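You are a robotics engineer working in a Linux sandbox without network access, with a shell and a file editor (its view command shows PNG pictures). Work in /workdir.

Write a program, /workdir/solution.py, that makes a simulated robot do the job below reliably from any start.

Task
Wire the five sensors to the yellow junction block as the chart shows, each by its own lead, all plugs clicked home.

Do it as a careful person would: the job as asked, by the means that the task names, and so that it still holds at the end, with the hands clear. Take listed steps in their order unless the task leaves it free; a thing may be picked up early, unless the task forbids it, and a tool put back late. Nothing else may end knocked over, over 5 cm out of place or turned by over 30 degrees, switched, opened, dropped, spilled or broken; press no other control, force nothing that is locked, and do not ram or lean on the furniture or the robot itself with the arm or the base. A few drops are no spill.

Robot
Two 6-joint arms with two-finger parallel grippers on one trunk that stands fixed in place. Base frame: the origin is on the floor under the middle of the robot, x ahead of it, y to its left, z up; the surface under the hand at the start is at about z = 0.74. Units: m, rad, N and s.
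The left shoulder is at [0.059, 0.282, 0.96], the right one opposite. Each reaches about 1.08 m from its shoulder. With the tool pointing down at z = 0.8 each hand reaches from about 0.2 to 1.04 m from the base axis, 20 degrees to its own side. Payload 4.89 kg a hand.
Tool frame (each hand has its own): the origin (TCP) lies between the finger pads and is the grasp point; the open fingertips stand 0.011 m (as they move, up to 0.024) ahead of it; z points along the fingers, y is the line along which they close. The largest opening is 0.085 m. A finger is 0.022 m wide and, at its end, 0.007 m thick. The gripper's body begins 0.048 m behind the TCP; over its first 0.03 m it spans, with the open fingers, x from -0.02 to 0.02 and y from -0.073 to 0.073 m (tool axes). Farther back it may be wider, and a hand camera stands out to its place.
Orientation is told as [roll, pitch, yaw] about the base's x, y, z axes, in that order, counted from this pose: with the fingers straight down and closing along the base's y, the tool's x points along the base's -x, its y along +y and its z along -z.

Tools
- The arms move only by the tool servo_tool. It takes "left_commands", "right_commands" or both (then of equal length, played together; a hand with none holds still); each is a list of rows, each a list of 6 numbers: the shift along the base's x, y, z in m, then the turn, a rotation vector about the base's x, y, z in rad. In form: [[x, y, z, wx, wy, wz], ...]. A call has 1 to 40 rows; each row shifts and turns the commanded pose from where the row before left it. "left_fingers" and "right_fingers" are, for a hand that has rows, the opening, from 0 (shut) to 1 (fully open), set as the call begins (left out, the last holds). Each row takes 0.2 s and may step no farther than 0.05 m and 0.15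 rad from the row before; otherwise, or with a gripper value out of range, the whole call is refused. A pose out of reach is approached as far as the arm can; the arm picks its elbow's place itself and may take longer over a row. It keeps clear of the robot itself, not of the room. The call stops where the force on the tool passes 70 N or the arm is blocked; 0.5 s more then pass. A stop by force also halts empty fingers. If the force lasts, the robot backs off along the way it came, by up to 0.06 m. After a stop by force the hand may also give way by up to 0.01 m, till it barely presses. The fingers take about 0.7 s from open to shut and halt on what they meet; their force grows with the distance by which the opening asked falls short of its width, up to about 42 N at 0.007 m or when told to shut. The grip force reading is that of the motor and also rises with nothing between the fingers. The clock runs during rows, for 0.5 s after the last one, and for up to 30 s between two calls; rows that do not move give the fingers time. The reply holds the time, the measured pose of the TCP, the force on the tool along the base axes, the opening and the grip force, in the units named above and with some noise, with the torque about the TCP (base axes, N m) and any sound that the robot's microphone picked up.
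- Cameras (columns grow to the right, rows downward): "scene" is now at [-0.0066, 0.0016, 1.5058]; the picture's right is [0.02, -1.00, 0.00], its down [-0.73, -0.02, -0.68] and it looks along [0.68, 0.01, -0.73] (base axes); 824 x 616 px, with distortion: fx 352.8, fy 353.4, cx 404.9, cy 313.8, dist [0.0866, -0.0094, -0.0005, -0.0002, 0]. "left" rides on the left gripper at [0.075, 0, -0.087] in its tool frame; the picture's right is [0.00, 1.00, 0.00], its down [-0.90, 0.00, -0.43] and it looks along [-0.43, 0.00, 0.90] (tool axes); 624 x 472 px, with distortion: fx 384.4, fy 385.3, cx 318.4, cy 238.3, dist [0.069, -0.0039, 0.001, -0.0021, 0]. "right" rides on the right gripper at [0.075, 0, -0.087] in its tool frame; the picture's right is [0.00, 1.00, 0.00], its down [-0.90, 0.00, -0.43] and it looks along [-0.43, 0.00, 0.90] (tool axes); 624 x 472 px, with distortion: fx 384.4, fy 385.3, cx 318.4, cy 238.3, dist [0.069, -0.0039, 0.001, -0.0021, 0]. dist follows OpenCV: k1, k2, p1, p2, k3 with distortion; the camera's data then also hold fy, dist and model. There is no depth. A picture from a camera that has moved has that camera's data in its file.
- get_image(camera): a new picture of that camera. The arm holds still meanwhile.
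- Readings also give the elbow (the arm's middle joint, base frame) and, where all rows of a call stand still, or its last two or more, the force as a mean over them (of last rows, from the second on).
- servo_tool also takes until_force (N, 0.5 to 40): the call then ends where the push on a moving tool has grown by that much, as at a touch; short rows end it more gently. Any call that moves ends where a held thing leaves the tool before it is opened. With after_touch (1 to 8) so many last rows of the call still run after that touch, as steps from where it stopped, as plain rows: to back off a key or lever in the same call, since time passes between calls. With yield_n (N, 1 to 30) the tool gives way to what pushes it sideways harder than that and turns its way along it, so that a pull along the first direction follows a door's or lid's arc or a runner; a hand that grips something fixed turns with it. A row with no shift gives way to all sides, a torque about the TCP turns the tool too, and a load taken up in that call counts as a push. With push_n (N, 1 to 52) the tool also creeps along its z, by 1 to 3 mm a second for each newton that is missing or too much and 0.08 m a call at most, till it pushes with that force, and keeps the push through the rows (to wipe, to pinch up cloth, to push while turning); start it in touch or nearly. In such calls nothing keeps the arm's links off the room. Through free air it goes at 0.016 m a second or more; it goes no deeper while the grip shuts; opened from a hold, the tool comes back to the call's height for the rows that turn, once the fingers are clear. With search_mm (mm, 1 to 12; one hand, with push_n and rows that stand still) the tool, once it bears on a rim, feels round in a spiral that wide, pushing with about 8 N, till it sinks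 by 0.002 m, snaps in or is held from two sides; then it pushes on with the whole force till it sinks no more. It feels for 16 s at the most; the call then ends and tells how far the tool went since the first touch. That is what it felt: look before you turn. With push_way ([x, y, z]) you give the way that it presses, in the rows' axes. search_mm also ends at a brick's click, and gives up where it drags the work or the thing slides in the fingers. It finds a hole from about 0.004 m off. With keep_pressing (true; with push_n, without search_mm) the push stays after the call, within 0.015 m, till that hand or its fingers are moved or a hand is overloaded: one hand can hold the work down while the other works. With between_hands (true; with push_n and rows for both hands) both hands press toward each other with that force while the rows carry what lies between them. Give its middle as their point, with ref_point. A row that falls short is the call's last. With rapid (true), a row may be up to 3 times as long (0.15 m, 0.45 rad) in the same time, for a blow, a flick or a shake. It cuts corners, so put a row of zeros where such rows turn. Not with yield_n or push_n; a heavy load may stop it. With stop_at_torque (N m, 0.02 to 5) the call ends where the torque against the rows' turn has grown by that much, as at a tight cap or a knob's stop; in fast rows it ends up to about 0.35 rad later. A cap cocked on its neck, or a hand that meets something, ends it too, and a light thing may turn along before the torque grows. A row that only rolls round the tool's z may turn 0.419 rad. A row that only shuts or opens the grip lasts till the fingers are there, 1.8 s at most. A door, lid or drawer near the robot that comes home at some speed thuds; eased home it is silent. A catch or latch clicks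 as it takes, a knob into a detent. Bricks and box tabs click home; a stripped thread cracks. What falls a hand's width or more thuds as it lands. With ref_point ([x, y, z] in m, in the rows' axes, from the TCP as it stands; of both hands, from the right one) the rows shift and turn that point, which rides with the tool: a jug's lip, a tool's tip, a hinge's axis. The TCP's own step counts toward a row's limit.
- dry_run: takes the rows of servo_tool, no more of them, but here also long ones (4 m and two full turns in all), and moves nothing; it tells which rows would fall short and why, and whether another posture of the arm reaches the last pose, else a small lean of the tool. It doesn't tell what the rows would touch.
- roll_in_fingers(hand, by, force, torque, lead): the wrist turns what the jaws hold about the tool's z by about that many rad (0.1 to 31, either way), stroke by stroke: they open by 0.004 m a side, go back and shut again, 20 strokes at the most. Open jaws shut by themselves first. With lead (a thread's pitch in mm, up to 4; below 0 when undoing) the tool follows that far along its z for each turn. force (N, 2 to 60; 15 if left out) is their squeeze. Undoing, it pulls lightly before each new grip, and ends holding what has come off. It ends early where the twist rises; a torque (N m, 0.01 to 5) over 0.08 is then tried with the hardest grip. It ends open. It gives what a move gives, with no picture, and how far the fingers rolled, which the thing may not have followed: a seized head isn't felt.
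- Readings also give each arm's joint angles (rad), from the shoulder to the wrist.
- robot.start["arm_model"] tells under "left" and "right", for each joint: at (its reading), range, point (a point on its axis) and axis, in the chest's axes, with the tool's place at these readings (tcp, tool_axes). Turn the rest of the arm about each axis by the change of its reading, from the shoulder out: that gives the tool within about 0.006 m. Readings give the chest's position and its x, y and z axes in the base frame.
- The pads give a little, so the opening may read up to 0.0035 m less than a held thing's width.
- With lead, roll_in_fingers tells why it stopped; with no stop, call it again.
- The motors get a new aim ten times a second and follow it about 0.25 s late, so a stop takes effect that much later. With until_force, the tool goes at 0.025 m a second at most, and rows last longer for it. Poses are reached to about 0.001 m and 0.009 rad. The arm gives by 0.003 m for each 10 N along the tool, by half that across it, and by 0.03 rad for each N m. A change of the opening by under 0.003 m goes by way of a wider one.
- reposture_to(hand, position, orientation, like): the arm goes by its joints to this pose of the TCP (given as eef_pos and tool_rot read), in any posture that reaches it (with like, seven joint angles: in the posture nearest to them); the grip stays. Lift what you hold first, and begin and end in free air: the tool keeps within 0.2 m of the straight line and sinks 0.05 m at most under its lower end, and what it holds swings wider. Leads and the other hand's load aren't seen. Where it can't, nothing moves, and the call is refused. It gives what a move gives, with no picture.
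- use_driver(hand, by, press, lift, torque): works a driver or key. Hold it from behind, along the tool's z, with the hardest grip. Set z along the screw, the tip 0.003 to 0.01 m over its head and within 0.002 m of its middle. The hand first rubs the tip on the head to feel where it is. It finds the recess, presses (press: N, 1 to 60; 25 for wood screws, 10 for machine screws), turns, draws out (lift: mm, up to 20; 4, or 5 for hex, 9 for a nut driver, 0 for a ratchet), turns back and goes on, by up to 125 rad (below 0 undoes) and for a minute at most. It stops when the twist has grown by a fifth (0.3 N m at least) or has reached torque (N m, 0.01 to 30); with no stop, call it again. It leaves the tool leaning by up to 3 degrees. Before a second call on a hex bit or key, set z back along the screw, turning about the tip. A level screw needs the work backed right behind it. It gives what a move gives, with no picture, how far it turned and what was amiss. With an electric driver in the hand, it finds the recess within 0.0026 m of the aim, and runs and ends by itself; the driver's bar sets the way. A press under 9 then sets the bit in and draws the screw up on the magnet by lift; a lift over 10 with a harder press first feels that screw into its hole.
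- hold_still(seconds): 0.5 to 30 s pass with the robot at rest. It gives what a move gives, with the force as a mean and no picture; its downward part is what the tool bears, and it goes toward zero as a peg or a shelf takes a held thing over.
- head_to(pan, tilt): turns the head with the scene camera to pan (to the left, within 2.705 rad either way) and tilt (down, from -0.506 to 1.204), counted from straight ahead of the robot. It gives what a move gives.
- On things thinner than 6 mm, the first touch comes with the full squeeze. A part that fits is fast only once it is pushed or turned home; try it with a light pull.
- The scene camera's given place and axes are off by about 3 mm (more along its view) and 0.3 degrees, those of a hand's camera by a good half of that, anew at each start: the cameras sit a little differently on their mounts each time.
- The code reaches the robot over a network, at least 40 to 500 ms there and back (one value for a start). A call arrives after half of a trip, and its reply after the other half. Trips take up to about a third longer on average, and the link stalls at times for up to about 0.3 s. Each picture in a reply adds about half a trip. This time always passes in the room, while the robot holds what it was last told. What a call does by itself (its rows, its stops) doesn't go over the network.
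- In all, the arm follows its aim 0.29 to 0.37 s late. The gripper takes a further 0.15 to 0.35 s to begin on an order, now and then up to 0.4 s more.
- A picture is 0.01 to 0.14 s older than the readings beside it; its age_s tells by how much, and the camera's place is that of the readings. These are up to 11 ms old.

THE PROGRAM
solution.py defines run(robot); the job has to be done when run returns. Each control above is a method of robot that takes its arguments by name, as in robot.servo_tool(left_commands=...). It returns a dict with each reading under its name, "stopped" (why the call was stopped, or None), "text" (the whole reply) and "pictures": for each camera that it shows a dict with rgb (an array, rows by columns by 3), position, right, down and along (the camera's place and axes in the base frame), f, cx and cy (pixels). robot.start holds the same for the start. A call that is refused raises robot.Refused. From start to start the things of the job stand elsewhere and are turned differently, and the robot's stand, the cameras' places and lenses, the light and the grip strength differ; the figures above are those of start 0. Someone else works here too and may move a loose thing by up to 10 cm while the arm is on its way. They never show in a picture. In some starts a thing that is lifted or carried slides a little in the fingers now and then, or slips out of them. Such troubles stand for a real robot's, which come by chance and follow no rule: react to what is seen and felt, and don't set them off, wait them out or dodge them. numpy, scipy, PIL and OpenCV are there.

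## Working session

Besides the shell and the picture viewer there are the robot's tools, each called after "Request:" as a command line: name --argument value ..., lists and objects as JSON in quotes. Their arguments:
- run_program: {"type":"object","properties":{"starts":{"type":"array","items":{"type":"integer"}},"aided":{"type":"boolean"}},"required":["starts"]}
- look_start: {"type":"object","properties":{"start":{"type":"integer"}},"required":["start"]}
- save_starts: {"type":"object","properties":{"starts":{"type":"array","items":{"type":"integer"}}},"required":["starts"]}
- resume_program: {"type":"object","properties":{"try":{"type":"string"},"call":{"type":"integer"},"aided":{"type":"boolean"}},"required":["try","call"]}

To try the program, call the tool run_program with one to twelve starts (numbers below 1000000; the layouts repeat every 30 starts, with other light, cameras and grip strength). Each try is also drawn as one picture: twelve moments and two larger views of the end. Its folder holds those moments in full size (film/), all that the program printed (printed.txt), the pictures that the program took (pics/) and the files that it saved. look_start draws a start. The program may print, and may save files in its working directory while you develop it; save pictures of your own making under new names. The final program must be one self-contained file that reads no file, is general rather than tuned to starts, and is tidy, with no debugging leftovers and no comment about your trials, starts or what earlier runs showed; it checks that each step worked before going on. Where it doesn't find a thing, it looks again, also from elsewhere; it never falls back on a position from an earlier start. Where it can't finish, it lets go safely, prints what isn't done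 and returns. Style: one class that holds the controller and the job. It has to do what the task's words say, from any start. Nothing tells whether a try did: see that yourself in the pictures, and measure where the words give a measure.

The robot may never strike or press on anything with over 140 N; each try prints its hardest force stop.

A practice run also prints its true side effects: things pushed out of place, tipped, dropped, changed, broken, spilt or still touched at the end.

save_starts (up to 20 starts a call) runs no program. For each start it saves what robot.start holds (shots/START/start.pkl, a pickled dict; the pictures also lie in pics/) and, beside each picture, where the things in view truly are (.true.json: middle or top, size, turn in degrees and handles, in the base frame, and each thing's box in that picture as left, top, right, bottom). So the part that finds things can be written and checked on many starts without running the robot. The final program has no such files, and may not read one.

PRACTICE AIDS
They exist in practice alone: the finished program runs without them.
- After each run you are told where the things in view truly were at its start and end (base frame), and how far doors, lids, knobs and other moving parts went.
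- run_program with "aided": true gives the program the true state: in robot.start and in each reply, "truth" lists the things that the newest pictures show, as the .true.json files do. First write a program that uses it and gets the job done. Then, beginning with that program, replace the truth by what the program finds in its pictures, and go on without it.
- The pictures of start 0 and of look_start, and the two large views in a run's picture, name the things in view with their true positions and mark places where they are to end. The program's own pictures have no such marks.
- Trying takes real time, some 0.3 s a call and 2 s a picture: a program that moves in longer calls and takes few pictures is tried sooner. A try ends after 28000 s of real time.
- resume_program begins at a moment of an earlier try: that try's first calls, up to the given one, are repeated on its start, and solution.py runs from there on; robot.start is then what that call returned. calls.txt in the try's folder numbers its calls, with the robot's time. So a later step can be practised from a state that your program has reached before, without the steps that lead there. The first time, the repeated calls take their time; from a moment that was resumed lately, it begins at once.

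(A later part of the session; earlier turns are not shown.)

```bash
cd /workdir; cat src/20_plugs.py src/30_arm.py
```

```text
def plug_cover(view, ways, seam, way, blur):
    """For rays of a view, how much of each meets a plug's coloured part, its metal, and what lies behind it."""
    side = np.cross(way, ways)
    sine = np.maximum(np.linalg.norm(side, axis=-1), 0.05)
    cosine, offset = dot(ways, way), view.place - seam
    across = np.abs(dot(side, offset)) / sine
    along = (dot(offset, way) - cosine * dot(ways, offset)) / sine ** 2

    def edge(margin):
        return 0.5 + 0.5 * np.tanh(margin / blur)

    def chord(radius):
        return np.sqrt(np.maximum(radius ** 2 - across ** 2, 1e-10)) / sine

    def cylinder(radius, first, last):
        spread = chord(radius) * np.abs(cosine)
        return edge(radius - across) * edge((along + spread - first) * sine) * edge((last - along + spread) * sine)

    thick = cylinder(PLUG_RADIUS, BODY_END, SHOULDER)
    body = thick * edge((chord(PLUG_RADIUS) * cosine - along) * sine)
    coloured = body + (1 - thick) * cylinder(SLEEVE_RADIUS, SLEEVE_END, BODY_END + 0.005)
    metal = thick - body + (1 - thick) * cylinder(NOSE_RADIUS, SHOULDER - 0.005, TIP)
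    return coloured, metal, (1 - coloured) * edge(SLEEVE_END - along)


def plug_pixels(view, seam, way, margin):
    """The pixels on and near a plug that nothing of the robot hides, and their share of all."""
    ends = project(view, [seam + SLEEVE_END * way, seam + TIP * way]).round().astype(int)
    scale = view.lens[0, 0] / dot(seam - view.place, view.axes[:, 2])
    width = int(np.clip(2 * (PLUG_RADIUS + margin) * scale, 1, 200))
    mask = cv2.line(np.zeros(view.clear.shape, np.uint8), tuple(ends[0].tolist()), tuple(ends[1].tolist()), 1, width)
    rows, columns = np.nonzero(mask * view.clear)
    return rows, columns, len(rows) / (width * np.linalg.norm(ends[1] - ends[0]) + np.pi * width ** 2 / 4)


def plug_misfit(view, colour, seam, way):
    """A function that compares a view with a plug near this pose; None if the view does not show that place."""
    rows, columns, share = plug_pixels(view, seam, way, 0.005)
    if len(rows) < 100 or share < 0.8:
        return None
    ways, shown = rays(view, np.c_[columns, rows]), colour_layer(view, colour)[rows, columns]
    blur = max(1.2 * np.linalg.norm(seam - view.place) / view.lens[0, 0], 0.0006)
    coloured = plug_cover(view, ways, seam, way, blur)[0]
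    if colour == "black" and np.percentile(view.image[rows, columns].max(-1)[coloured < 0.5], 70) < 0.6:
        return None

    def misfit(seam, way):
        cover, metal, behind = plug_cover(view, ways, seam, way, blur)
        if colour == "black":
            cover, behind = cover + 0.35 * metal, behind + 0.4 * metal
        return (cover - shown) * (1 - 0.9 * np.minimum(behind, 1)) / np.sqrt(max(coloured.sum(), 1))

    return misfit


def fit_plug(views, plug):
    """Refine the place of a plug that hangs, or the place and turn of one that lies. Its doubt is the share that does not fit."""
    misfits = [plug_misfit(view, plug.colour, plug.seam, plug.way) for view in views]
    if None in misfits:
        return None

    def pose(values):
        if plug.way[2] < -0.7:
            return plug.seam + values, plug.way
        return plug.seam + values * [1, 1, 0], level(bearing(plug.way) + 40 * values[2])

    values = least_squares(lambda v: np.concatenate([misfit(*pose(v)) for misfit in misfits]), np.zeros(3),
                           x_scale=1e-3, loss="soft_l1", f_scale=0.012, max_nfev=15).x
    seam, way = pose(values)
    return Record(colour=plug.colour, seam=seam, way=way, doubt=max(np.sum(misfit(seam, way) ** 2) for misfit in misfits))


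def plug_score(view, colour, middles, ways):
    """How well a view fits plugs that have the middles of their bodies at these points."""
    marks = [(s, t, 1 / 9) for s in (-0.0095, 0, 0.0095) for t in (-0.0045, 0, 0.0045)]
    marks += [(-0.0175, 0, 0.25), (-0.0265, 0, 0.2), (0.0175, 0, -0.2), (0.0215, 0, -0.1), (0.0415, 0, -0.1)]
    marks += [(s, k * t, -0.09) for s, t in ((-0.0075, 0.011), (0.0075, 0.011), (-0.0215, 0.0085), (0.0295, 0.0085)) for k in (-1, 1)]
    along, across, weights = np.array(marks).T
    sides = unit(np.cross(ways, middles - view.place))
    points = middles[..., None, :] + along[:, None] * ways[..., None, :] + across[:, None] * sides[..., None, :]
    return sample(view, colour_layer(view, colour), points) @ weights


def lying_plugs(view, colour, near, reach, free):
    """The plugs of a colour that lie flat within reach of a point, the surest first."""
    points = sheet(near, level(0), level(np.pi / 2), reach, reach, 0.001)
    drawn = sample(view, colour_layer(view, colour), points)
    drawn[(points - view.place) @ view.axes[:, 2] < 0.05] = 0
    thick, wide = (cv2.blur(drawn, (size, size))[::2, ::2] for size in (11, 35))
    spots = points[::2, ::2][(thick > 0.62) & (wide < 0.72)]
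    spots = spots[free(spots)][:4000]
    if not len(spots):
        return []
    ways = level(np.radians(np.arange(0, 360, 6)))
    scores = plug_score(view, colour, spots[:, None], ways)
    plugs = []
    for _ in range(8):
        spot, turn = np.unravel_index(np.argmax(scores), scores.shape)
        if scores[spot, turn] < 0.6:
            break
        scores[np.linalg.norm(spots - spots[spot], axis=1) < 0.014] = 0
        plugs += [fit_plug([view], Record(colour=colour, seam=spots[spot] - BODY_END / 2 * way, way=way)) for way in (ways[turn], -ways[turn])]
    return distinct(plug for plug in plugs if plug and plug.doubt < (0.2 if colour == "black" else 0.3) and free(middle_of(plug)))


def hanging_plug(views, colour, near):
    """The plug of a colour that hangs near a point, or None."""
    steps = np.arange(-0.075, 0.076, 0.003)
    middles = near + np.stack(grid(steps, steps, steps), -1)
    for view in views:
        middles = middles[sample(view, colour_layer(view, colour), middles) > 0.6]
        if not len(middles):
            return None
    scores = np.min([plug_score(view, colour, middles, -UP) for view in views], 0)
    plug = Record(colour=colour, seam=middles[scores.argmax()] + BODY_END / 2 * UP, way=-UP)
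    for _ in range(2):
        plug = plug and fit_plug(views, plug)
    return plug if scores.max() > 0.6 else None


def middle_of(plug):
    return plug.seam + BODY_END / 2 * plug.way


def distinct(plugs):
    """The plugs by their doubt, each only once."""
    kept = []
    for plug in sorted(plugs, key=lambda plug: plug.doubt):
        if all(np.linalg.norm(middle_of(plug) - middle_of(other)) > 0.013 for other in kept):
            kept.append(plug)
    return kept


def lead_points(view, colour, z):
    """Where the thin things of a colour lie, if they lie at this height."""
    mask = (colour_layer(view, colour) > 0.35).astype(np.uint8)
    size = int(0.024 * view.lens[0, 0] / (view.place[2] - z)) | 1
    broad = cv2.morphologyEx(np.maximum(mask, view.clear < 0.5), cv2.MORPH_OPEN, np.ones((size, size), np.uint8))
    pieces = blobs(mask * (1 - cv2.dilate(broad, np.ones((7, 7), np.uint8))), 25)
    return at_height(view, np.concatenate(pieces), z) if pieces else np.zeros((0, 3))


def lies_free(view, plugs):
    """Whether a view shows nothing lying across the cable between two plugs."""
    mask = (colour_layer(view, plugs[0].colour) > 0.35) | (view.clear < 0.5)
    mask[[0, -1]] = mask[:, [0, -1]] = True
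    labels = cv2.connectedComponents(mask.astype(np.uint8))[1].astype(np.float32)
    ends = sample(view, labels, np.array([middle_of(plug) for plug in plugs]))
    return len(plugs) == 2 and abs(ends[0] - ends[1]) < 0.01
class Wiring:
    """The controller of the two arms, and the job."""

    def __init__(self, robot):
        self.robot = robot
        self.reading = robot.start
        self.arms = {hand: self.arm_geometry(hand) for hand in HANDS}
        self.aim = {hand: self.pose(hand) for hand in HANDS}
        self.opening = {hand: FULL_OPENING for hand in HANDS}
        self.mount = {hand: np.zeros(6) for hand in HANDS}
        self.table = 0.74
        self.centre = np.array([0.66, 0.0, self.table])
        self.axes = np.eye(3)
        self.solids = []
        self.chart = []
        self.sockets = {}
        self.plugged = {}
        self.held = {}
        self.hanging = []
        self.misses = []
        self.spots = []

    # ---------------------------------------------------------------- the arms' geometry

    def arm_geometry(self, hand):
        model = self.reading["arm_model"][hand]
        point, axis = np.array(model["point"]), np.array(model["axis"])
        tcp, pointing, side = np.array(model["tcp"]), np.array(model["tool_axes"])[2], axis[1]
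        wrist = tcp + pointing * dot(point[5] - tcp, pointing)

        def in_plane(v):
            return np.linalg.norm(v - side * dot(v, side))

        return Record(base=point[0] + self.reading["chest position"], offset=dot(wrist - point[0], side),
                      upper=in_plane(point[3] - point[1]), fore=in_plane(point[4] - point[3]),
                      link=in_plane(wrist - point[4]), tool=np.linalg.norm(tcp - wrist), range=np.array(model["range"]))

    def posture(self, hand, place, axes):
        """The arm's angles and links at tool poses, and how far (m) each pose is within reach."""
        arm, z = self.arms[hand], axes[..., 2]
        wrist = place - arm.tool * z
        span = wrist - arm.base
        heading = bearing(span) - np.arcsin(np.clip(arm.offset / np.hypot(span[..., 0], span[..., 1]), -1, 1))
        out, side = level(heading), level(heading + np.pi / 2)
        link = unit(np.cross(z, side))
        hinge = wrist - arm.link * link
        ahead, high = dot(hinge - arm.base, out), (hinge - arm.base)[..., 2]
        stretch = np.hypot(ahead, high)
        bend = np.arccos(np.clip((stretch ** 2 - arm.upper ** 2 - arm.fore ** 2) / (2 * arm.upper * arm.fore), -1, 1))
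        lean = np.arctan2(ahead, high) - np.arctan2(arm.fore * np.sin(bend), arm.upper + arm.fore * np.cos(bend))
        elbow = arm.base + arm.upper * (np.sin(lean)[..., None] * out + np.cos(lean)[..., None] * UP)
        rise, swing = np.arctan2(link[..., 2], dot(link, out)), np.arcsin(np.clip(dot(z, side), -1, 1))
        twist = np.arctan2(-dot(axes[..., 0], np.cross(z, link)), -dot(axes[..., 0], link))
        spare = np.minimum.reduce([arm.range[6, 1] - np.abs(twist) - 0.06, arm.range[3, 1] - bend - 0.2, 1.35 - np.abs(swing),
                                   lean - arm.range[1, 0] - 0.6, 1.9 - np.abs(rise), 1.7 - np.abs(heading)])
        inward = arm.offset * side
        balls = [((wrist + hinge) / 2, 0.042), (hinge + 0.2 * inward, 0.048), (hinge - 0.5 * inward, 0.045)]
        balls += [(hinge - inward + share * (elbow - hinge), 0.048) for share in (0, 0.15, 0.3, 0.5, 0.75)]
        return Record(angles=np.stack([heading, rise, swing, twist], -1),
                      reach=np.minimum(arm.upper + arm.fore - stretch, 0.15 * spare),
                      centres=np.stack([c for c, _ in balls], -2), radii=np.array([r for _, r in balls]))

    @staticmethod
    def axes_at(angles):
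        heading, rise, swing, twist = (angles[..., k, None] for k in range(4))
        side = level(heading[..., 0] + np.pi / 2)
        link = np.cos(rise) * level(heading[..., 0]) + np.sin(rise) * UP
        z = np.cos(swing) * np.cross(side, link) + np.sin(swing) * side
        return axes_from(z, -np.cos(twist) * link - np.sin(twist) * np.cross(z, link))

    def body(self, hand, place, axes, opening):
        """Balls that cover hand and forearm at tool poses: centres, radii, and the reach to spare."""
        balls, arm = hand_balls(opening), self.posture(hand, place, axes)
        centres = place[..., None, :] + np.einsum("...ij,kj->...ki", axes, balls[:, :3])
        return np.concatenate([centres, arm.centres], -2), np.r_[balls[:, 3], arm.radii], arm.reach

    def room(self, hand, place, axes, opening=None, without=None, beside=None):
        """For tool poses, beside those of the other hand: the reach to spare and the gap to the nearest thing."""
        centres, radii, reach = self.body(hand, place, axes, self.opening[hand] if opening is None else opening)
        gaps = centres[..., 2] - self.table
        gaps[..., :12] += 0.02
        gaps = np.minimum(gaps, TABLE_SIDE + 0.05 - np.abs(centres[..., 1] - self.centre[1]))
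        trunk = box([0, 0, 0.6], [0.15, 0.5, 0.36])
        for solid in [trunk] + self.solids + self.chart + self.hanging + [self.standing_plug(key) for key in self.plugged if key != without]:
            gaps = np.minimum(gaps, distance_to_box(centres, solid))
        other = other_hand(hand)
        others, other_radii, _ = self.body(other, *(beside or self.aim[other]), self.opening[other])
        for k in range(10, len(other_radii)):
            gaps = np.minimum(gaps, np.linalg.norm(centres - others[..., k, None, :], axis=-1) - other_radii[k] - 0.02)
        return reach, (gaps - radii).min(-1)

    def standing_plug(self, key):
        top = SHOULDER - SLEEVE_END
        return box(self.sockets[key] + UP * top / 2, [0.006, 0.006, top / 2], self.axes)

    # ---------------------------------------------------------------- moving

    def pose(self, hand):
        turn = Rotation.from_euler("xyz", self.reading[hand + "_tool_rot"]).as_matrix()
        return np.array(self.reading[hand + "_eef_pos"], float), turn @ HAND_DOWN

    def force(self, hand):
        return np.array(self.reading[hand + "_wrist_force"], float)

    def heard(self, sound):
        return any(line.startswith("heard") and sound in line for line in self.reading["text"].splitlines())

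    def send(self, moves, **options):
        """Play rows, given for one hand or for both; tell whether they ran to their end."""
        for first in range(0, max(map(len, moves.values())), 40):
            parts = {hand: np.array(rows[first:first + 40], float) for hand, rows in moves.items()}
            for hand, rows in parts.items():
                options.update({hand + "_commands": rows.tolist(), hand + "_fingers": self.opening[hand] / FULL_OPENING})
            try:
                self.reading = self.robot.servo_tool(**options)
            except self.robot.Refused as refusal:
                raise Trouble(f"a move was refused ({refusal})") from None
            cut_short = self.reading["stopped"] or "short by" in self.reading["text"] or "push_n" in options
            for hand, rows in parts.items():
                place, axes = self.aim[hand]
                for row in rows:
                    place, axes = place + row[:3], Rotation.from_rotvec(row[3:]).as_matrix() @ axes
                self.aim[hand] = self.pose(hand) if cut_short else (place, axes)
            if self.reading["stopped"]:
                return False
        return True

    def follow(self, hand, poses, step=0.03, rest=0, **options):
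        """Go through poses on straight lines, then rest for some rows."""
        rows, (place, axes) = [], self.aim[hand]
        for next_place, next_axes in poses:
            shift, turn = next_place - place, turn_between(axes, next_axes)
            count = max(1, int(np.ceil(max(np.linalg.norm(shift) / step, np.linalg.norm(turn) / 0.14) - 1e-6)))
            rows += [np.r_[shift, turn] / count] * count
            place, axes = next_place, next_axes
        return self.send({hand: rows + [np.zeros(6)] * rest}, **options)

    def shift(self, hand, by, **options):
        place, axes = self.aim[hand]
        return self.follow(hand, [(place + by, axes)], **options)

    def set_fingers(self, hand, opening, rows=5):
        self.opening[hand] = opening
        self.send({hand: [np.zeros(6)] * rows})

    def path(self, hand, start, goal, lift=0.0, step=0.03):
        """Poses from start to goal, on a line or an arch, with the wrist turning within its range."""
        first, last = (self.posture(hand, *pose).angles for pose in (start, goal))
        top = max(start[0][2], goal[0][2]) + lift
        corners = [start[0], goal[0]]
        if lift:
            corners[1:1] = [np.r_[start[0][:2], top], np.r_[goal[0][:2], top]]
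        poses = []
        for k, (here, there) in enumerate(zip(corners, corners[1:])):
            turning = not lift or k == 1
            turn = np.linalg.norm(turn_between(start[1], goal[1])) + 0.3 * np.abs(last - first).max() if turning else 0
            count = int(max(np.linalg.norm(there - here) / step, turn / 0.14)) + 1
            for share in np.arange(1, count + 1) / count:
                axes = self.axes_at(first + share * (last - first)) if turning else (start, None, goal)[k][1]
                poses.append((here + share * (there - here), axes))
        return poses

    def safe_path(self, hand, start, goal, step=0.03, without=None):
        """The lowest path that stays in reach and clear of things."""
        best, best_merit = None, 0.0
        ends = self.room(hand, *(np.array(part) for part in zip(start, goal)), without=without)
        middle = np.r_[(start[0][:2] + goal[0][:2]) / 2 - 0.12 * unit(goal[0] - self.arms[hand].base)[:2],
                       max(start[0][2], goal[0][2], self.table + 0.24)]
        angles = (self.posture(hand, *start).angles + self.posture(hand, *goal).angles) / 2
        detour = (middle, self.axes_at(angles))
        options = [self.path(hand, start, goal, lift, step) for lift in (0.0, 0.01, 0.05, 0.1, 0.16)]
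        options.append(self.path(hand, start, detour, 0.01, step) + self.path(hand, detour, goal, 0.01, step))
        for poses in options:
            places, axes = (np.array(part) for part in zip(*poses))
            reach, gap = self.room(hand, places, axes, without=without)
            from_ends = [np.linalg.norm(places - end[0], axis=1) for end in (start, goal)]
            wanted = np.minimum.reduce([np.full(len(poses), 0.05)] + [0.8 * e + 0.3 * d for e, d in zip(ends[1], from_ends)])
            merit = min((gap - wanted).min() + 0.05, 0.05 + 5 * (reach.min() - min(0.004, ends[0].min() - 0.001)))
            if merit >= 0.05:
                return poses
            if merit > best_merit and gap.min() > min(0.004, ends[1].min() - 0.001) and reach.min() > -0.003:
                best, best_merit = poses, merit
        return best

    def travel(self, hand, place, axes, step=0.035, rest=1):
        poses = self.safe_path(hand, self.aim[hand], (place, axes), step)
        if poses is None:
            raise Trouble(f"no clear way for the {hand} hand")
        if not self.follow(hand, poses, step=step, rest=rest):
            raise Trouble(f"the {hand} hand was stopped: {self.reading['stopped']}")

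    def parking_pose(self, hand):
        return np.array([0.42, 0.5 * side_of(hand), self.table + 0.36]), HAND_DOWN

    def park(self, hand):
        if np.linalg.norm(self.aim[hand][0] - self.parking_pose(hand)[0]) > 0.02:
            self.travel(hand, *self.parking_pose(hand), step=0.045, rest=0)

    def make_way_for(self, hand):
        self.park(other_hand(hand))

    # ---------------------------------------------------------------- looking

    def view_of(self, camera, picture):
        lens = np.array([[picture["f"], 0, picture["cx"]], [0, picture.get("fy", picture["f"]), picture["cy"]], [0, 0, 1.0]])
        axes = Rotation.from_matrix(np.c_[picture["right"], picture["down"], picture["along"]]).as_matrix()
        view = Record(camera=camera, lens=lens, dist=np.array(picture.get("dist", np.zeros(5)), float), layers={},
                      given=(np.array(picture["position"], float), axes), rgb=picture["rgb"])
        view.image, view.white = balanced(picture["rgb"])
        self.place_view(view, self.mount.get(camera, np.zeros(6)))
        hidden = np.zeros(view.image.shape[:2], np.uint8)
        for hand in HANDS:
            centres, radii, _ = self.body(hand, *self.pose(hand), self.reading[hand + "_width"])
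            depths = (centres - view.place) @ view.axes[:, 2]
            sizes = picture["f"] * (radii + 0.003) / np.maximum(depths, 1e-3)
            for pixel, size, depth in zip(project(view, centres), sizes, depths):
                if depth > 0.055:
                    cv2.circle(hidden, (int(pixel[0]), int(pixel[1])), int(size) + 2, 1, -1)
        view.clear = (1 - hidden).astype(np.float32)
        return view

    @staticmethod
    def place_view(view, mount):
        """Set a view's pose from the given one and the way its camera sits on the mount."""
        place, axes = view.given
        view.place, view.axes = place + axes @ mount[:3], axes @ Rotation.from_rotvec(mount[3:]).as_matrix()

    def picture(self, camera):
        return self.view_of(camera, self.robot.get_image(camera=camera)["pictures"][camera])

    def viewpoint(self, hand, target, distance, along=-UP, downward=None, raised=0.12, within=0.8):
        """The best pose to see a target from about this way, with the picture's down toward a bearing."""
        tilt, toward, roll = grid(np.radians(np.arange(0, 81, 8)), np.radians(np.arange(0, 360, 20)), np.radians(np.arange(0, 360, 15)))
        ways = np.sin(tilt)[:, None] * level(toward) - np.cos(tilt)[:, None] * UP
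        off = np.arccos(np.clip(ways @ unit(along), -1, 1))
        ways, roll, off = (a[off < within] for a in (ways, roll, off))
        down = axes_from(ways, level(roll))[..., 0]
        sight = ways * np.cos(raised) + down * np.sin(raised)
        axes = axes_from(sight, np.cross(down, ways)) @ CAMERA_AXES.T
        places = target - distance * ways - axes @ CAMERA_PLACE
        cost = off + (0.5 * np.abs(wrapped(roll - downward)) if downward is not None else 0)
        cost = cost + 0.1 * np.abs(self.posture(hand, places, axes).angles - self.posture(hand, *self.aim[hand]).angles).sum(-1)
        order = np.argsort(cost)[:1500]
        reach, gap = self.room(hand, places[order], axes[order])
        lowest = (places[order] + axes[order] @ PAD_CORNER)[:, 2] - self.table
        good = order[(reach > 0.015) & (gap > 0.04) & (lowest > 0.03)]
        return (cost[good[0]], places[good[0]], axes[good[0]]) if len(good) else None

    def look_at(self, target, distance, hand=None, **wishes):
        """Take a picture of a spot with the given hand, or else with the one on its side."""
        if hand is None:
            hand = HANDS[int(target[1] < 0)]
        self.make_way_for(hand)
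        self.opening[hand] = FULL_OPENING
        for farther in (0.0, 0.06, 0.12):
            found = self.viewpoint(hand, target, distance + farther, **wishes)
            if found:
                self.travel(hand, *found[1:], step=0.045, rest=2)
                return self.picture(hand)
        raise Trouble("a spot is out of sight")

    def local(self, ahead, left, up=0.0):
        """A point given from the foot of the block's middle port, along the block's axes."""
        return self.centre + self.axes @ [ahead, left, up]
```

```bash
cd /workdir; cat src/50_find.py src/60_grasp.py src/65_hang.py
```

```text
    # ---------------------------------------------------------------- finding a lead on the table

    def on_open_table(self, points, eye):
        """Which points are on the table, and neither in nor behind the block, the sensors or the chart."""
        ahead, left, _ = np.moveaxis((points - self.centre) @ self.axes, -1, 0)
        free = (ahead > TABLE_FRONT) & (ahead < 0.55) & (np.abs(left) < TABLE_SIDE)
        toward = unit(eye - points)
        for solid, along in itertools.product(self.solids + self.chart[:1], (0, 0.015, 0.03, 0.05, 0.075)):
            free &= distance_to_box(points + along * toward, solid) > 0.002
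        return free

    def plugs_in(self, view, colour, near, reach):
        near = np.r_[near[:2], self.table + PLUG_RADIUS]
        return lying_plugs(view, colour, near, reach, lambda points: self.on_open_table(points, view.place))

    def cable_in(self, view, colour):
        points = lead_points(view, colour, self.table + CABLE_RADIUS)
        return points[self.on_open_table(points, view.place)]

    def look_over(self, spot, distance):
        """Look down on a part of the table, with the fingers toward the block."""
        downward = -np.sign(dot(spot - self.centre, self.axes[:, 1])) * np.pi / 2
        return self.look_at(np.r_[spot[:2], self.table], distance, downward=downward, raised=0.2)

    def fetch_lead(self, colours):
        """Look over the table, spot by spot, and lift one of these leads by a plug; or pull one to where that can be done."""
        for spot in list(self.spots):
            try:
                view = self.look_over(self.local(*spot[:2]), spot[2])
            except Trouble:
                continue
            cables = {colour: self.cable_in(view, colour) for colour in LEADS}
            plans = []
            for colour in colours:
                plugs = self.plugs_in(view, colour, self.local(*spot[:2]), 0.26)[:2]
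                others = np.concatenate([points for other, points in cables.items() if other != colour])
                options = self.grasp_plans(plugs, others) + self.drag_plans(colour, plugs, cables[colour], others)
                for plan in options:
                    plan.cost += 0 if plugs and lies_free(view, plugs) else 5
                plans += options
                log("  seen", colour, len(plugs), plugs and lies_free(view, plugs), len(cables[colour]), min([p.cost for p in options] + [99]))
            if plans:
                if spot in self.spots[:2]:
                    self.spots.sort(key=lambda other: other != spot)
                plan = min(plans, key=lambda plan: plan.cost)
                log("FETCH", plan)
                return plan.act(plan)
        raise Trouble("no loose lead is to be seen within reach")

    # ---------------------------------------------------------------- picking a plug up

    def grasp_pose(self, plug, slant):
        """The tool pose that has the pads on both sides of a lying plug's body, their corners just over the table."""
        depth = PLUG_RADIUS - 0.0012
        touching = -depth / np.tan(slant), min(depth * np.tan(slant), (0.022 - depth * np.cos(slant)) / np.sin(slant))
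        axes = axes_from(np.cos(slant) * plug.way - np.sin(slant) * UP, plug.way + UP)
        corner = plug.seam - (0.0115 + np.mean(touching)) * plug.way - depth * UP
        return corner - axes @ PAD_CORNER, axes

    @staticmethod
    def finger_room(middle, way, others):
        """How far the nearest foreign cable or plug is from where the fingers go down."""
        footprint = box(middle, [0.011, PLUG_OPENING / 2 + 0.006, 0.05], axes_from(UP, way))
        return distance_to_box(others, footprint).min(initial=0.02)

    def grasp_plans(self, plugs, others):
        """The ways to grip one of a lead's plugs, each with its cost."""
        plans = []
        for plug, hand in itertools.product(plugs, HANDS):
            twins = [middle_of(twin) + along * twin.way for twin in plugs if twin is not plug for along in (-0.02, 0, 0.02, 0.035)]
            room = self.finger_room(middle_of(plug), plug.way, np.array([*others, *twins]).reshape(-1, 3))
            missed = sum(np.linalg.norm(plug.seam - miss) < 0.015 for miss in self.misses)
            for slant, opening in itertools.product(np.radians([30, 35, 42, 50, 60, 72, 85]), (PLUG_OPENING, 0.022)):
                place, axes = self.grasp_pose(plug, slant)
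                places = np.array([place, place - 0.06 * axes[:, 2], place + 0.08 * UP])
                reach, gap = self.room(hand, places, np.array([axes] * 3), opening, beside=self.parking_pose(other_hand(hand)))
                if reach.min() < 0.006 or gap.min() < 0.001:
                    continue
                cost = 2 * abs(slant - 0.62) + 100 * (PLUG_OPENING - opening) + 120 * max(0.008 - gap.min(), 0)
                cost += 20 * max(0.04 - reach.min(), 0) + 0.5 * abs(self.posture(hand, place, axes).angles[2])
                cost += 3 * abs(place[1] - self.arms[hand].base[1]) + 3 * plug.doubt + 150 * max(0.004 - room, 0) + 2 * missed
                plans.append(Record(act=self.pick, cost=cost, plug=plug, hand=hand, slant=slant, opening=opening))
        return plans

    def drag_plans(self, colour, plugs, cable, others):
        """The ways to pinch a lead's cable and pull it to the open part of the table, each with its cost."""
        plans = []
        for point in cable[::max(len(cable) // 40, 1)] if plugs or len(cable) > 150 else []:
            piece = cable[np.linalg.norm(cable - point, axis=1) < 0.02]
            if len(piece) < 30:
                continue
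            middle, way = long_axis(piece)
            if np.ptp(piece @ way) < 0.034 or np.ptp(piece @ np.cross(UP, way)) > 0.01:
                continue
            hand = HANDS[int(dot(middle - self.centre, self.axes[:, 1]) < 0)]
            goal = self.local(0.03, 0.4 * side_of(hand), CABLE_RADIUS)
            axes = axes_from(-UP, way * np.sign(dot(way, self.arms[hand].base - middle)))
            place = np.r_[middle[:2], self.table + PAD_CORNER[2]]
            reach, gap = self.room(hand, np.array([place, place + 0.06 * UP]), np.array([axes] * 2), PLUG_OPENING, beside=self.parking_pose(other_hand(hand)))
            if reach.min() < 0.01 or gap.min() < 0.005:
                continue
            cost = 7 + 150 * max(0.006 - self.finger_room(middle, way, others), 0) + 30 * max(0.15 - np.linalg.norm(goal - middle), 0)
            cost += 20 * min([abs(np.linalg.norm(plug.seam - middle) - 0.09) for plug in plugs] + [0.15])
            cost += 2 * sum(np.linalg.norm(middle - miss) < 0.04 for miss in self.misses)
            plans.append(Record(act=self.drag, cost=cost, colour=colour, hand=hand, place=place, axes=axes, pull=goal - middle))
        return plans

    def drag(self, plan):
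        """Pinch a cable on the table, pull it along, and put it down again."""
        hand = plan.hand
        self.misses.append(plan.place - PAD_CORNER[2] * UP)
        self.make_way_for(hand)
        self.opening[hand] = PLUG_OPENING
        self.travel(hand, plan.place + 0.05 * UP, plan.axes)
        self.follow(hand, [(plan.place + 0.006 * UP, plan.axes)], step=0.012, rest=1)
        self.shift(hand, -0.009 * UP, step=0.001, until_force=3)
        self.shift(hand, 0.0012 * UP)
        self.set_fingers(hand, 0.0, rows=6)
        pinched = 0.0005 < self.reading[hand + "_width"] < 0.007
        log("  pinch", self.reading[hand + "_width"], self.pose(hand)[0] - plan.place)
        if pinched:
            place = self.aim[hand][0]
            course = [place + 0.02 * UP, place + plan.pull + 0.02 * UP, place + plan.pull + 0.006 * UP]
            self.follow(hand, [(point, plan.axes) for point in course], step=0.012)
        self.set_fingers(hand, PLUG_OPENING)
        self.shift(hand, 0.06 * UP, step=0.015)
        if not pinched:
            raise Trouble(f"the {plan.colour} cable was not pinched")

    def settle(self, hand, place, axes, tolerance=0.0004):
        """Correct the aim till the tool is measured at a pose."""
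        for _ in range(3):
            now, now_axes = self.pose(hand)
            shift, turn = place - now, turn_between(now_axes, axes)
            if np.linalg.norm(shift) < tolerance and np.linalg.norm(turn) < 0.006:
                return
            if np.linalg.norm(shift) > 0.015 or np.linalg.norm(turn) > 0.1:
                raise Trouble(f"the {hand} hand does not get to its pose")
            self.send({hand: [np.r_[shift, turn], np.zeros(6)]})

    def pick(self, plan):
        """Look at a lying plug again from close by, grip it and lift it."""
        hand, near = plan.hand, plan.plug
        self.misses.append(near.seam)
        self.make_way_for(hand)
        place, axes = self.grasp_pose(near, plan.slant)
        self.opening[hand] = plan.opening + 0.012
        self.travel(hand, place - 0.06 * axes[:, 2], axes, rest=2)
        view = self.picture(hand)
        seen = [plug for plug in self.plugs_in(view, near.colour, near.seam, 0.06)
                if np.linalg.norm(middle_of(plug) - middle_of(near)) < 0.022 and dot(plug.way, near.way) > 0.75]
        if not seen:
            raise Trouble(f"the {near.colour} plug is not where it was")
        note_lying(self, [view], near, seen[0])
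        place, axes = self.grasp_pose(seen[0], plan.slant)
        self.opening[hand] = plan.opening
        above = place - 0.008 * axes[:, 2] + 0.004 * UP
        self.follow(hand, [(above, axes)], step=0.012, rest=2)
        self.settle(hand, above, axes, 0.0008)
        self.shift(hand, place - above, step=0.003, until_force=6, rest=1)
        log("  down", (self.pose(hand)[0] - place).round(4), self.force(hand), bool(self.reading["stopped"]))
        sound = plan.slant < 0.8 and seen[0].doubt < 0.15 and np.linalg.norm(self.pose(hand)[0] - place) < 0.003
        self.grip(hand, seen[0], sound)
        self.shift(hand, 0.08 * UP, step=0.015)
        self.check_grips()
        self.misses.pop()

    def grip(self, hand, plug, sound=True):
        """Shut the fingers on a plug, and note how it sits in them and whether that will do for plugging in."""
        self.set_fingers(hand, 0.0, rows=6)
        place, axes = self.pose(hand)
        self.held[hand] = Record(colour=plug.colour, seam=(plug.seam - place) @ axes * [1, 0, 1],
                                 way=unit(plug.way @ axes * [1, 0, 1]), sound=sound, failures=0)
        log("  grip", hand, self.reading[hand + "_width"], self.reading[hand + "_finger_force"], self.held[hand])
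        if not self.holding(hand):
            self.let_go(hand)
            raise Trouble(f"the {plug.colour} plug was not gripped well")
        note_held(self, hand, self.picture(hand), "grip")

    def holding(self, hand):
        return 0.0125 < self.reading[hand + "_width"] < 0.0168

    def check_grips(self):
        for hand in self.held:
            if not self.holding(hand):
                raise Trouble(f"the {self.held[hand].colour} plug has slipped out of the {hand} hand")

    def let_go(self, hand):
        """Open the fingers a little and draw back along them."""
        del self.held[hand]
        self.set_fingers(hand, PLUG_OPENING, rows=4)
        self.shift(hand, -0.06 * self.aim[hand][1][:, 2] + 0.012 * UP, step=0.015)

    # ---------------------------------------------------------------- carrying a lead, and passing it between the hands

    @staticmethod
    def leaning(hand, spread):
        """The bearing of a hand that leans this far from the robot's way toward its own side."""
        return np.pi - side_of(hand) * spread

    @staticmethod
    def upright_pose(grip, seam, toward):
        """The tool pose that has a gripped plug tip down with its seam at a point, the hand leaning toward a bearing."""
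        axes = axes_from(-UP, level(toward)) @ axes_from(grip.way, -UP).T
        return seam - axes @ grip.seam, axes

    def stance(self, hand):
        """Where a hand aims to have its plug's seam, and the bearing toward which it leans."""
        place, axes = self.aim[hand]
        return place + axes @ self.held[hand].seam, bearing(-axes[:, 2]) % (2 * np.pi)

    def carry(self, goals, step=0.02, rest=0):
        """Take the plug of one hand, or those of both together, upright to new stances."""
        starts = {hand: self.stance(hand) for hand in goals}
        count = 1 + int(max(max(np.linalg.norm(goals[hand][0] - seam) / step, abs(goals[hand][1] - toward) / 0.1)
                            for hand, (seam, toward) in starts.items()))
        shares, moves, poses = np.arange(1, count + 1) / count, {}, {}
        for hand, (seam, toward) in starts.items():
            poses[hand] = self.upright_pose(self.held[hand], seam + shares[:, None] * (goals[hand][0] - seam), toward + shares * (goals[hand][1] - toward))
            line = [self.aim[hand], *zip(*poses[hand])]
            moves[hand] = [np.r_[b[0] - a[0], turn_between(a[1], b[1])] for a, b in zip(line, line[1:])] + [np.zeros(6)] * rest
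        for hand in goals:
            reach, gap = self.room(hand, *poses[hand], beside=poses.get(other_hand(hand)))
            if reach.min() < 0.01 or gap.min() < 0.005:
                log("   tight", hand, reach.min(), gap.min(), reach.argmin(), gap.argmin(), count)
        finished = self.send(moves)
        self.check_grips()
        if not finished:
            raise Trouble(f"a hand was stopped: {self.reading['stopped']}")

    def abreast(self, middle):
        """Stances for both hands side by side."""
        return {hand: (middle + 0.09 * side_of(hand) * self.axes[:, 1], self.leaning(hand, 0.9)) for hand in HANDS}

    def watching_poses(self, seam, toward):
        """The two poses from which a hand measures a hanging plug."""
        return [self.upright_pose(USUAL_GRIP, seam + 0.09 * level(toward + turn) + 0.12 * UP, toward + turn) for turn in (0.42, -0.42)]

    def meeting(self, keeper):
        """Stances over the open table for a hand that lets a lead hang, and for the other hand at the lead's lower plug."""
        taker, spreads = other_hand(keeper), np.array([0.2, 0.5, 0.8, 1.1, 1.4])
        sides = np.arange(0.12, 0.41, 0.04)
        ahead, left, high, own, theirs = grid(np.arange(-0.08, 0.13, 0.04), np.r_[sides, -sides], (0.1, 0.14), spreads, spreads)
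        low = self.centre + np.c_[ahead, left, high] @ self.axes.T
        stances = {keeper: (low + HANG * UP + 0.02 * level(self.leaning(keeper, own)), self.leaning(keeper, own)),
                   taker: (low, self.leaning(taker, theirs))}
        above = self.upright_pose(self.held[keeper], *stances[keeper])
        below = [self.upright_pose(self.held.get(taker, USUAL_GRIP), *stances[taker]), *self.watching_poses(*stances[taker])]
        reach = np.min([self.posture(keeper, *above).reach] + [self.posture(taker, *pose).reach for pose in below], 0)
        cost = 3 * np.linalg.norm((low - self.aim[keeper][0])[:, :2], axis=1) + 0.5 * np.abs(own - 0.8) + 0.5 * np.abs(theirs - 0.8) + 3 * high
        cost += 10 * np.maximum(0.24 - np.abs(left), 0) + 8 * np.maximum(-ahead, 0) + 30 * np.maximum(0.06 - reach, 0) + 100 * (reach < 0.015)
        best = np.argsort(cost)[:400]
        above, below = tuple(part[best] for part in above), [tuple(part[best] for part in pose) for pose in below]
        gap = np.min([self.room(taker, *pose, opening=0.06, beside=above)[1] for pose in below], 0)
        cost = cost[best] + 40 * np.maximum(0.05 - gap, 0)
        log("  meeting", [a[best[cost.argmin()]].round(3) for a in (ahead, left, high, own, theirs, reach)], gap[cost.argmin()], cost.min())
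        return {hand: tuple(part[best[cost.argmin()]] for part in stance) for hand, stance in stances.items()}

    def let_hang(self, keeper):
        """Lift a lead by one plug till the other hangs free; give the stance for the hand that is to take it."""
        self.make_way_for(keeper)
        stances, grip = self.meeting(keeper), self.held[keeper]
        (top, toward), here = stances[keeper], self.stance(keeper)[0]
        for share in (0.0, 0.3, 0.6, 1.0):
            pose = self.upright_pose(grip, np.r_[(here + share * (top - here))[:2], max(here[2], self.table + 0.27)], toward)
            if self.posture(keeper, *pose).reach > 0.03:
                break
        self.travel(keeper, *pose, step=0.015, rest=0)
        self.check_grips()
        self.carry({keeper: (top + 0.6 * (self.stance(keeper)[0] - top) * [1, 1, 0] - 0.06 * UP, toward)}, step=0.012)
        self.carry({keeper: (top, toward)}, step=0.01)
        return stances[other_hand(keeper)]

    def take_hanging(self, hand, seam, toward):
        """Measure the plug that hangs near a point, from two sides and then from close by, and grip it."""
        colour = self.held[other_hand(hand)].colour
        self.hanging = [box(seam + 0.14 * UP, [0.025, 0.025, 0.17])]
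        self.opening[hand] = 0.06
        views = []
        for pose in self.watching_poses(seam, toward)[::-side_of(hand)]:
            self.travel(hand, *pose, rest=3 if views else 25)
            self.check_grips()
            views.append(self.picture(hand))
        self.hanging = []
        plug = hanging_plug(views, colour, seam)
        note_hanging(self, views, seam, plug)
        if plug is None or plug.doubt > 0.3:
            raise Trouble(f"the hanging {colour} plug is not seen clearly")
        self.opening[hand] = 0.042
        self.follow(hand, [self.upright_pose(USUAL_GRIP, plug.seam + 0.04 * level(toward) + 0.085 * UP, toward)], step=0.02, rest=2)
        views.append(self.picture(hand))
        plug = fit_plug(views, plug)
        note_hanging(self, views, seam, plug)
        if plug is None or plug.doubt > 0.25:
            raise Trouble(f"the {colour} plug does not hang still")
        pose = self.upright_pose(USUAL_GRIP, plug.seam, toward)
        self.follow(hand, [(pose[0] + 0.03 * level(toward) + 0.015 * UP, pose[1]), pose], step=0.012, rest=2)
        self.settle(hand, *pose, 0.0008)
        self.check_grips()
        self.grip(hand, plug)

    def give_up(self, giver):
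        """With both plugs held, let one hang from the other and open the fingers round it."""
        keeper = other_hand(giver)
        stances = self.meeting(keeper)
        low, toward = stances[giver]
        self.carry(self.abreast((self.stance(giver)[0] + self.stance(keeper)[0]) * [0.5, 0.5, 0] + (self.table + 0.28) * UP))
        self.carry(self.abreast(np.r_[low[:2], self.table + 0.28]), step=0.025)
        self.carry({keeper: stances[keeper], giver: (low + 0.012 * UP, toward)})
        del self.held[giver]
        self.set_fingers(giver, 0.06)
        self.shift(giver, 0.1 * level(toward), step=0.015)
        return stances[giver]
```

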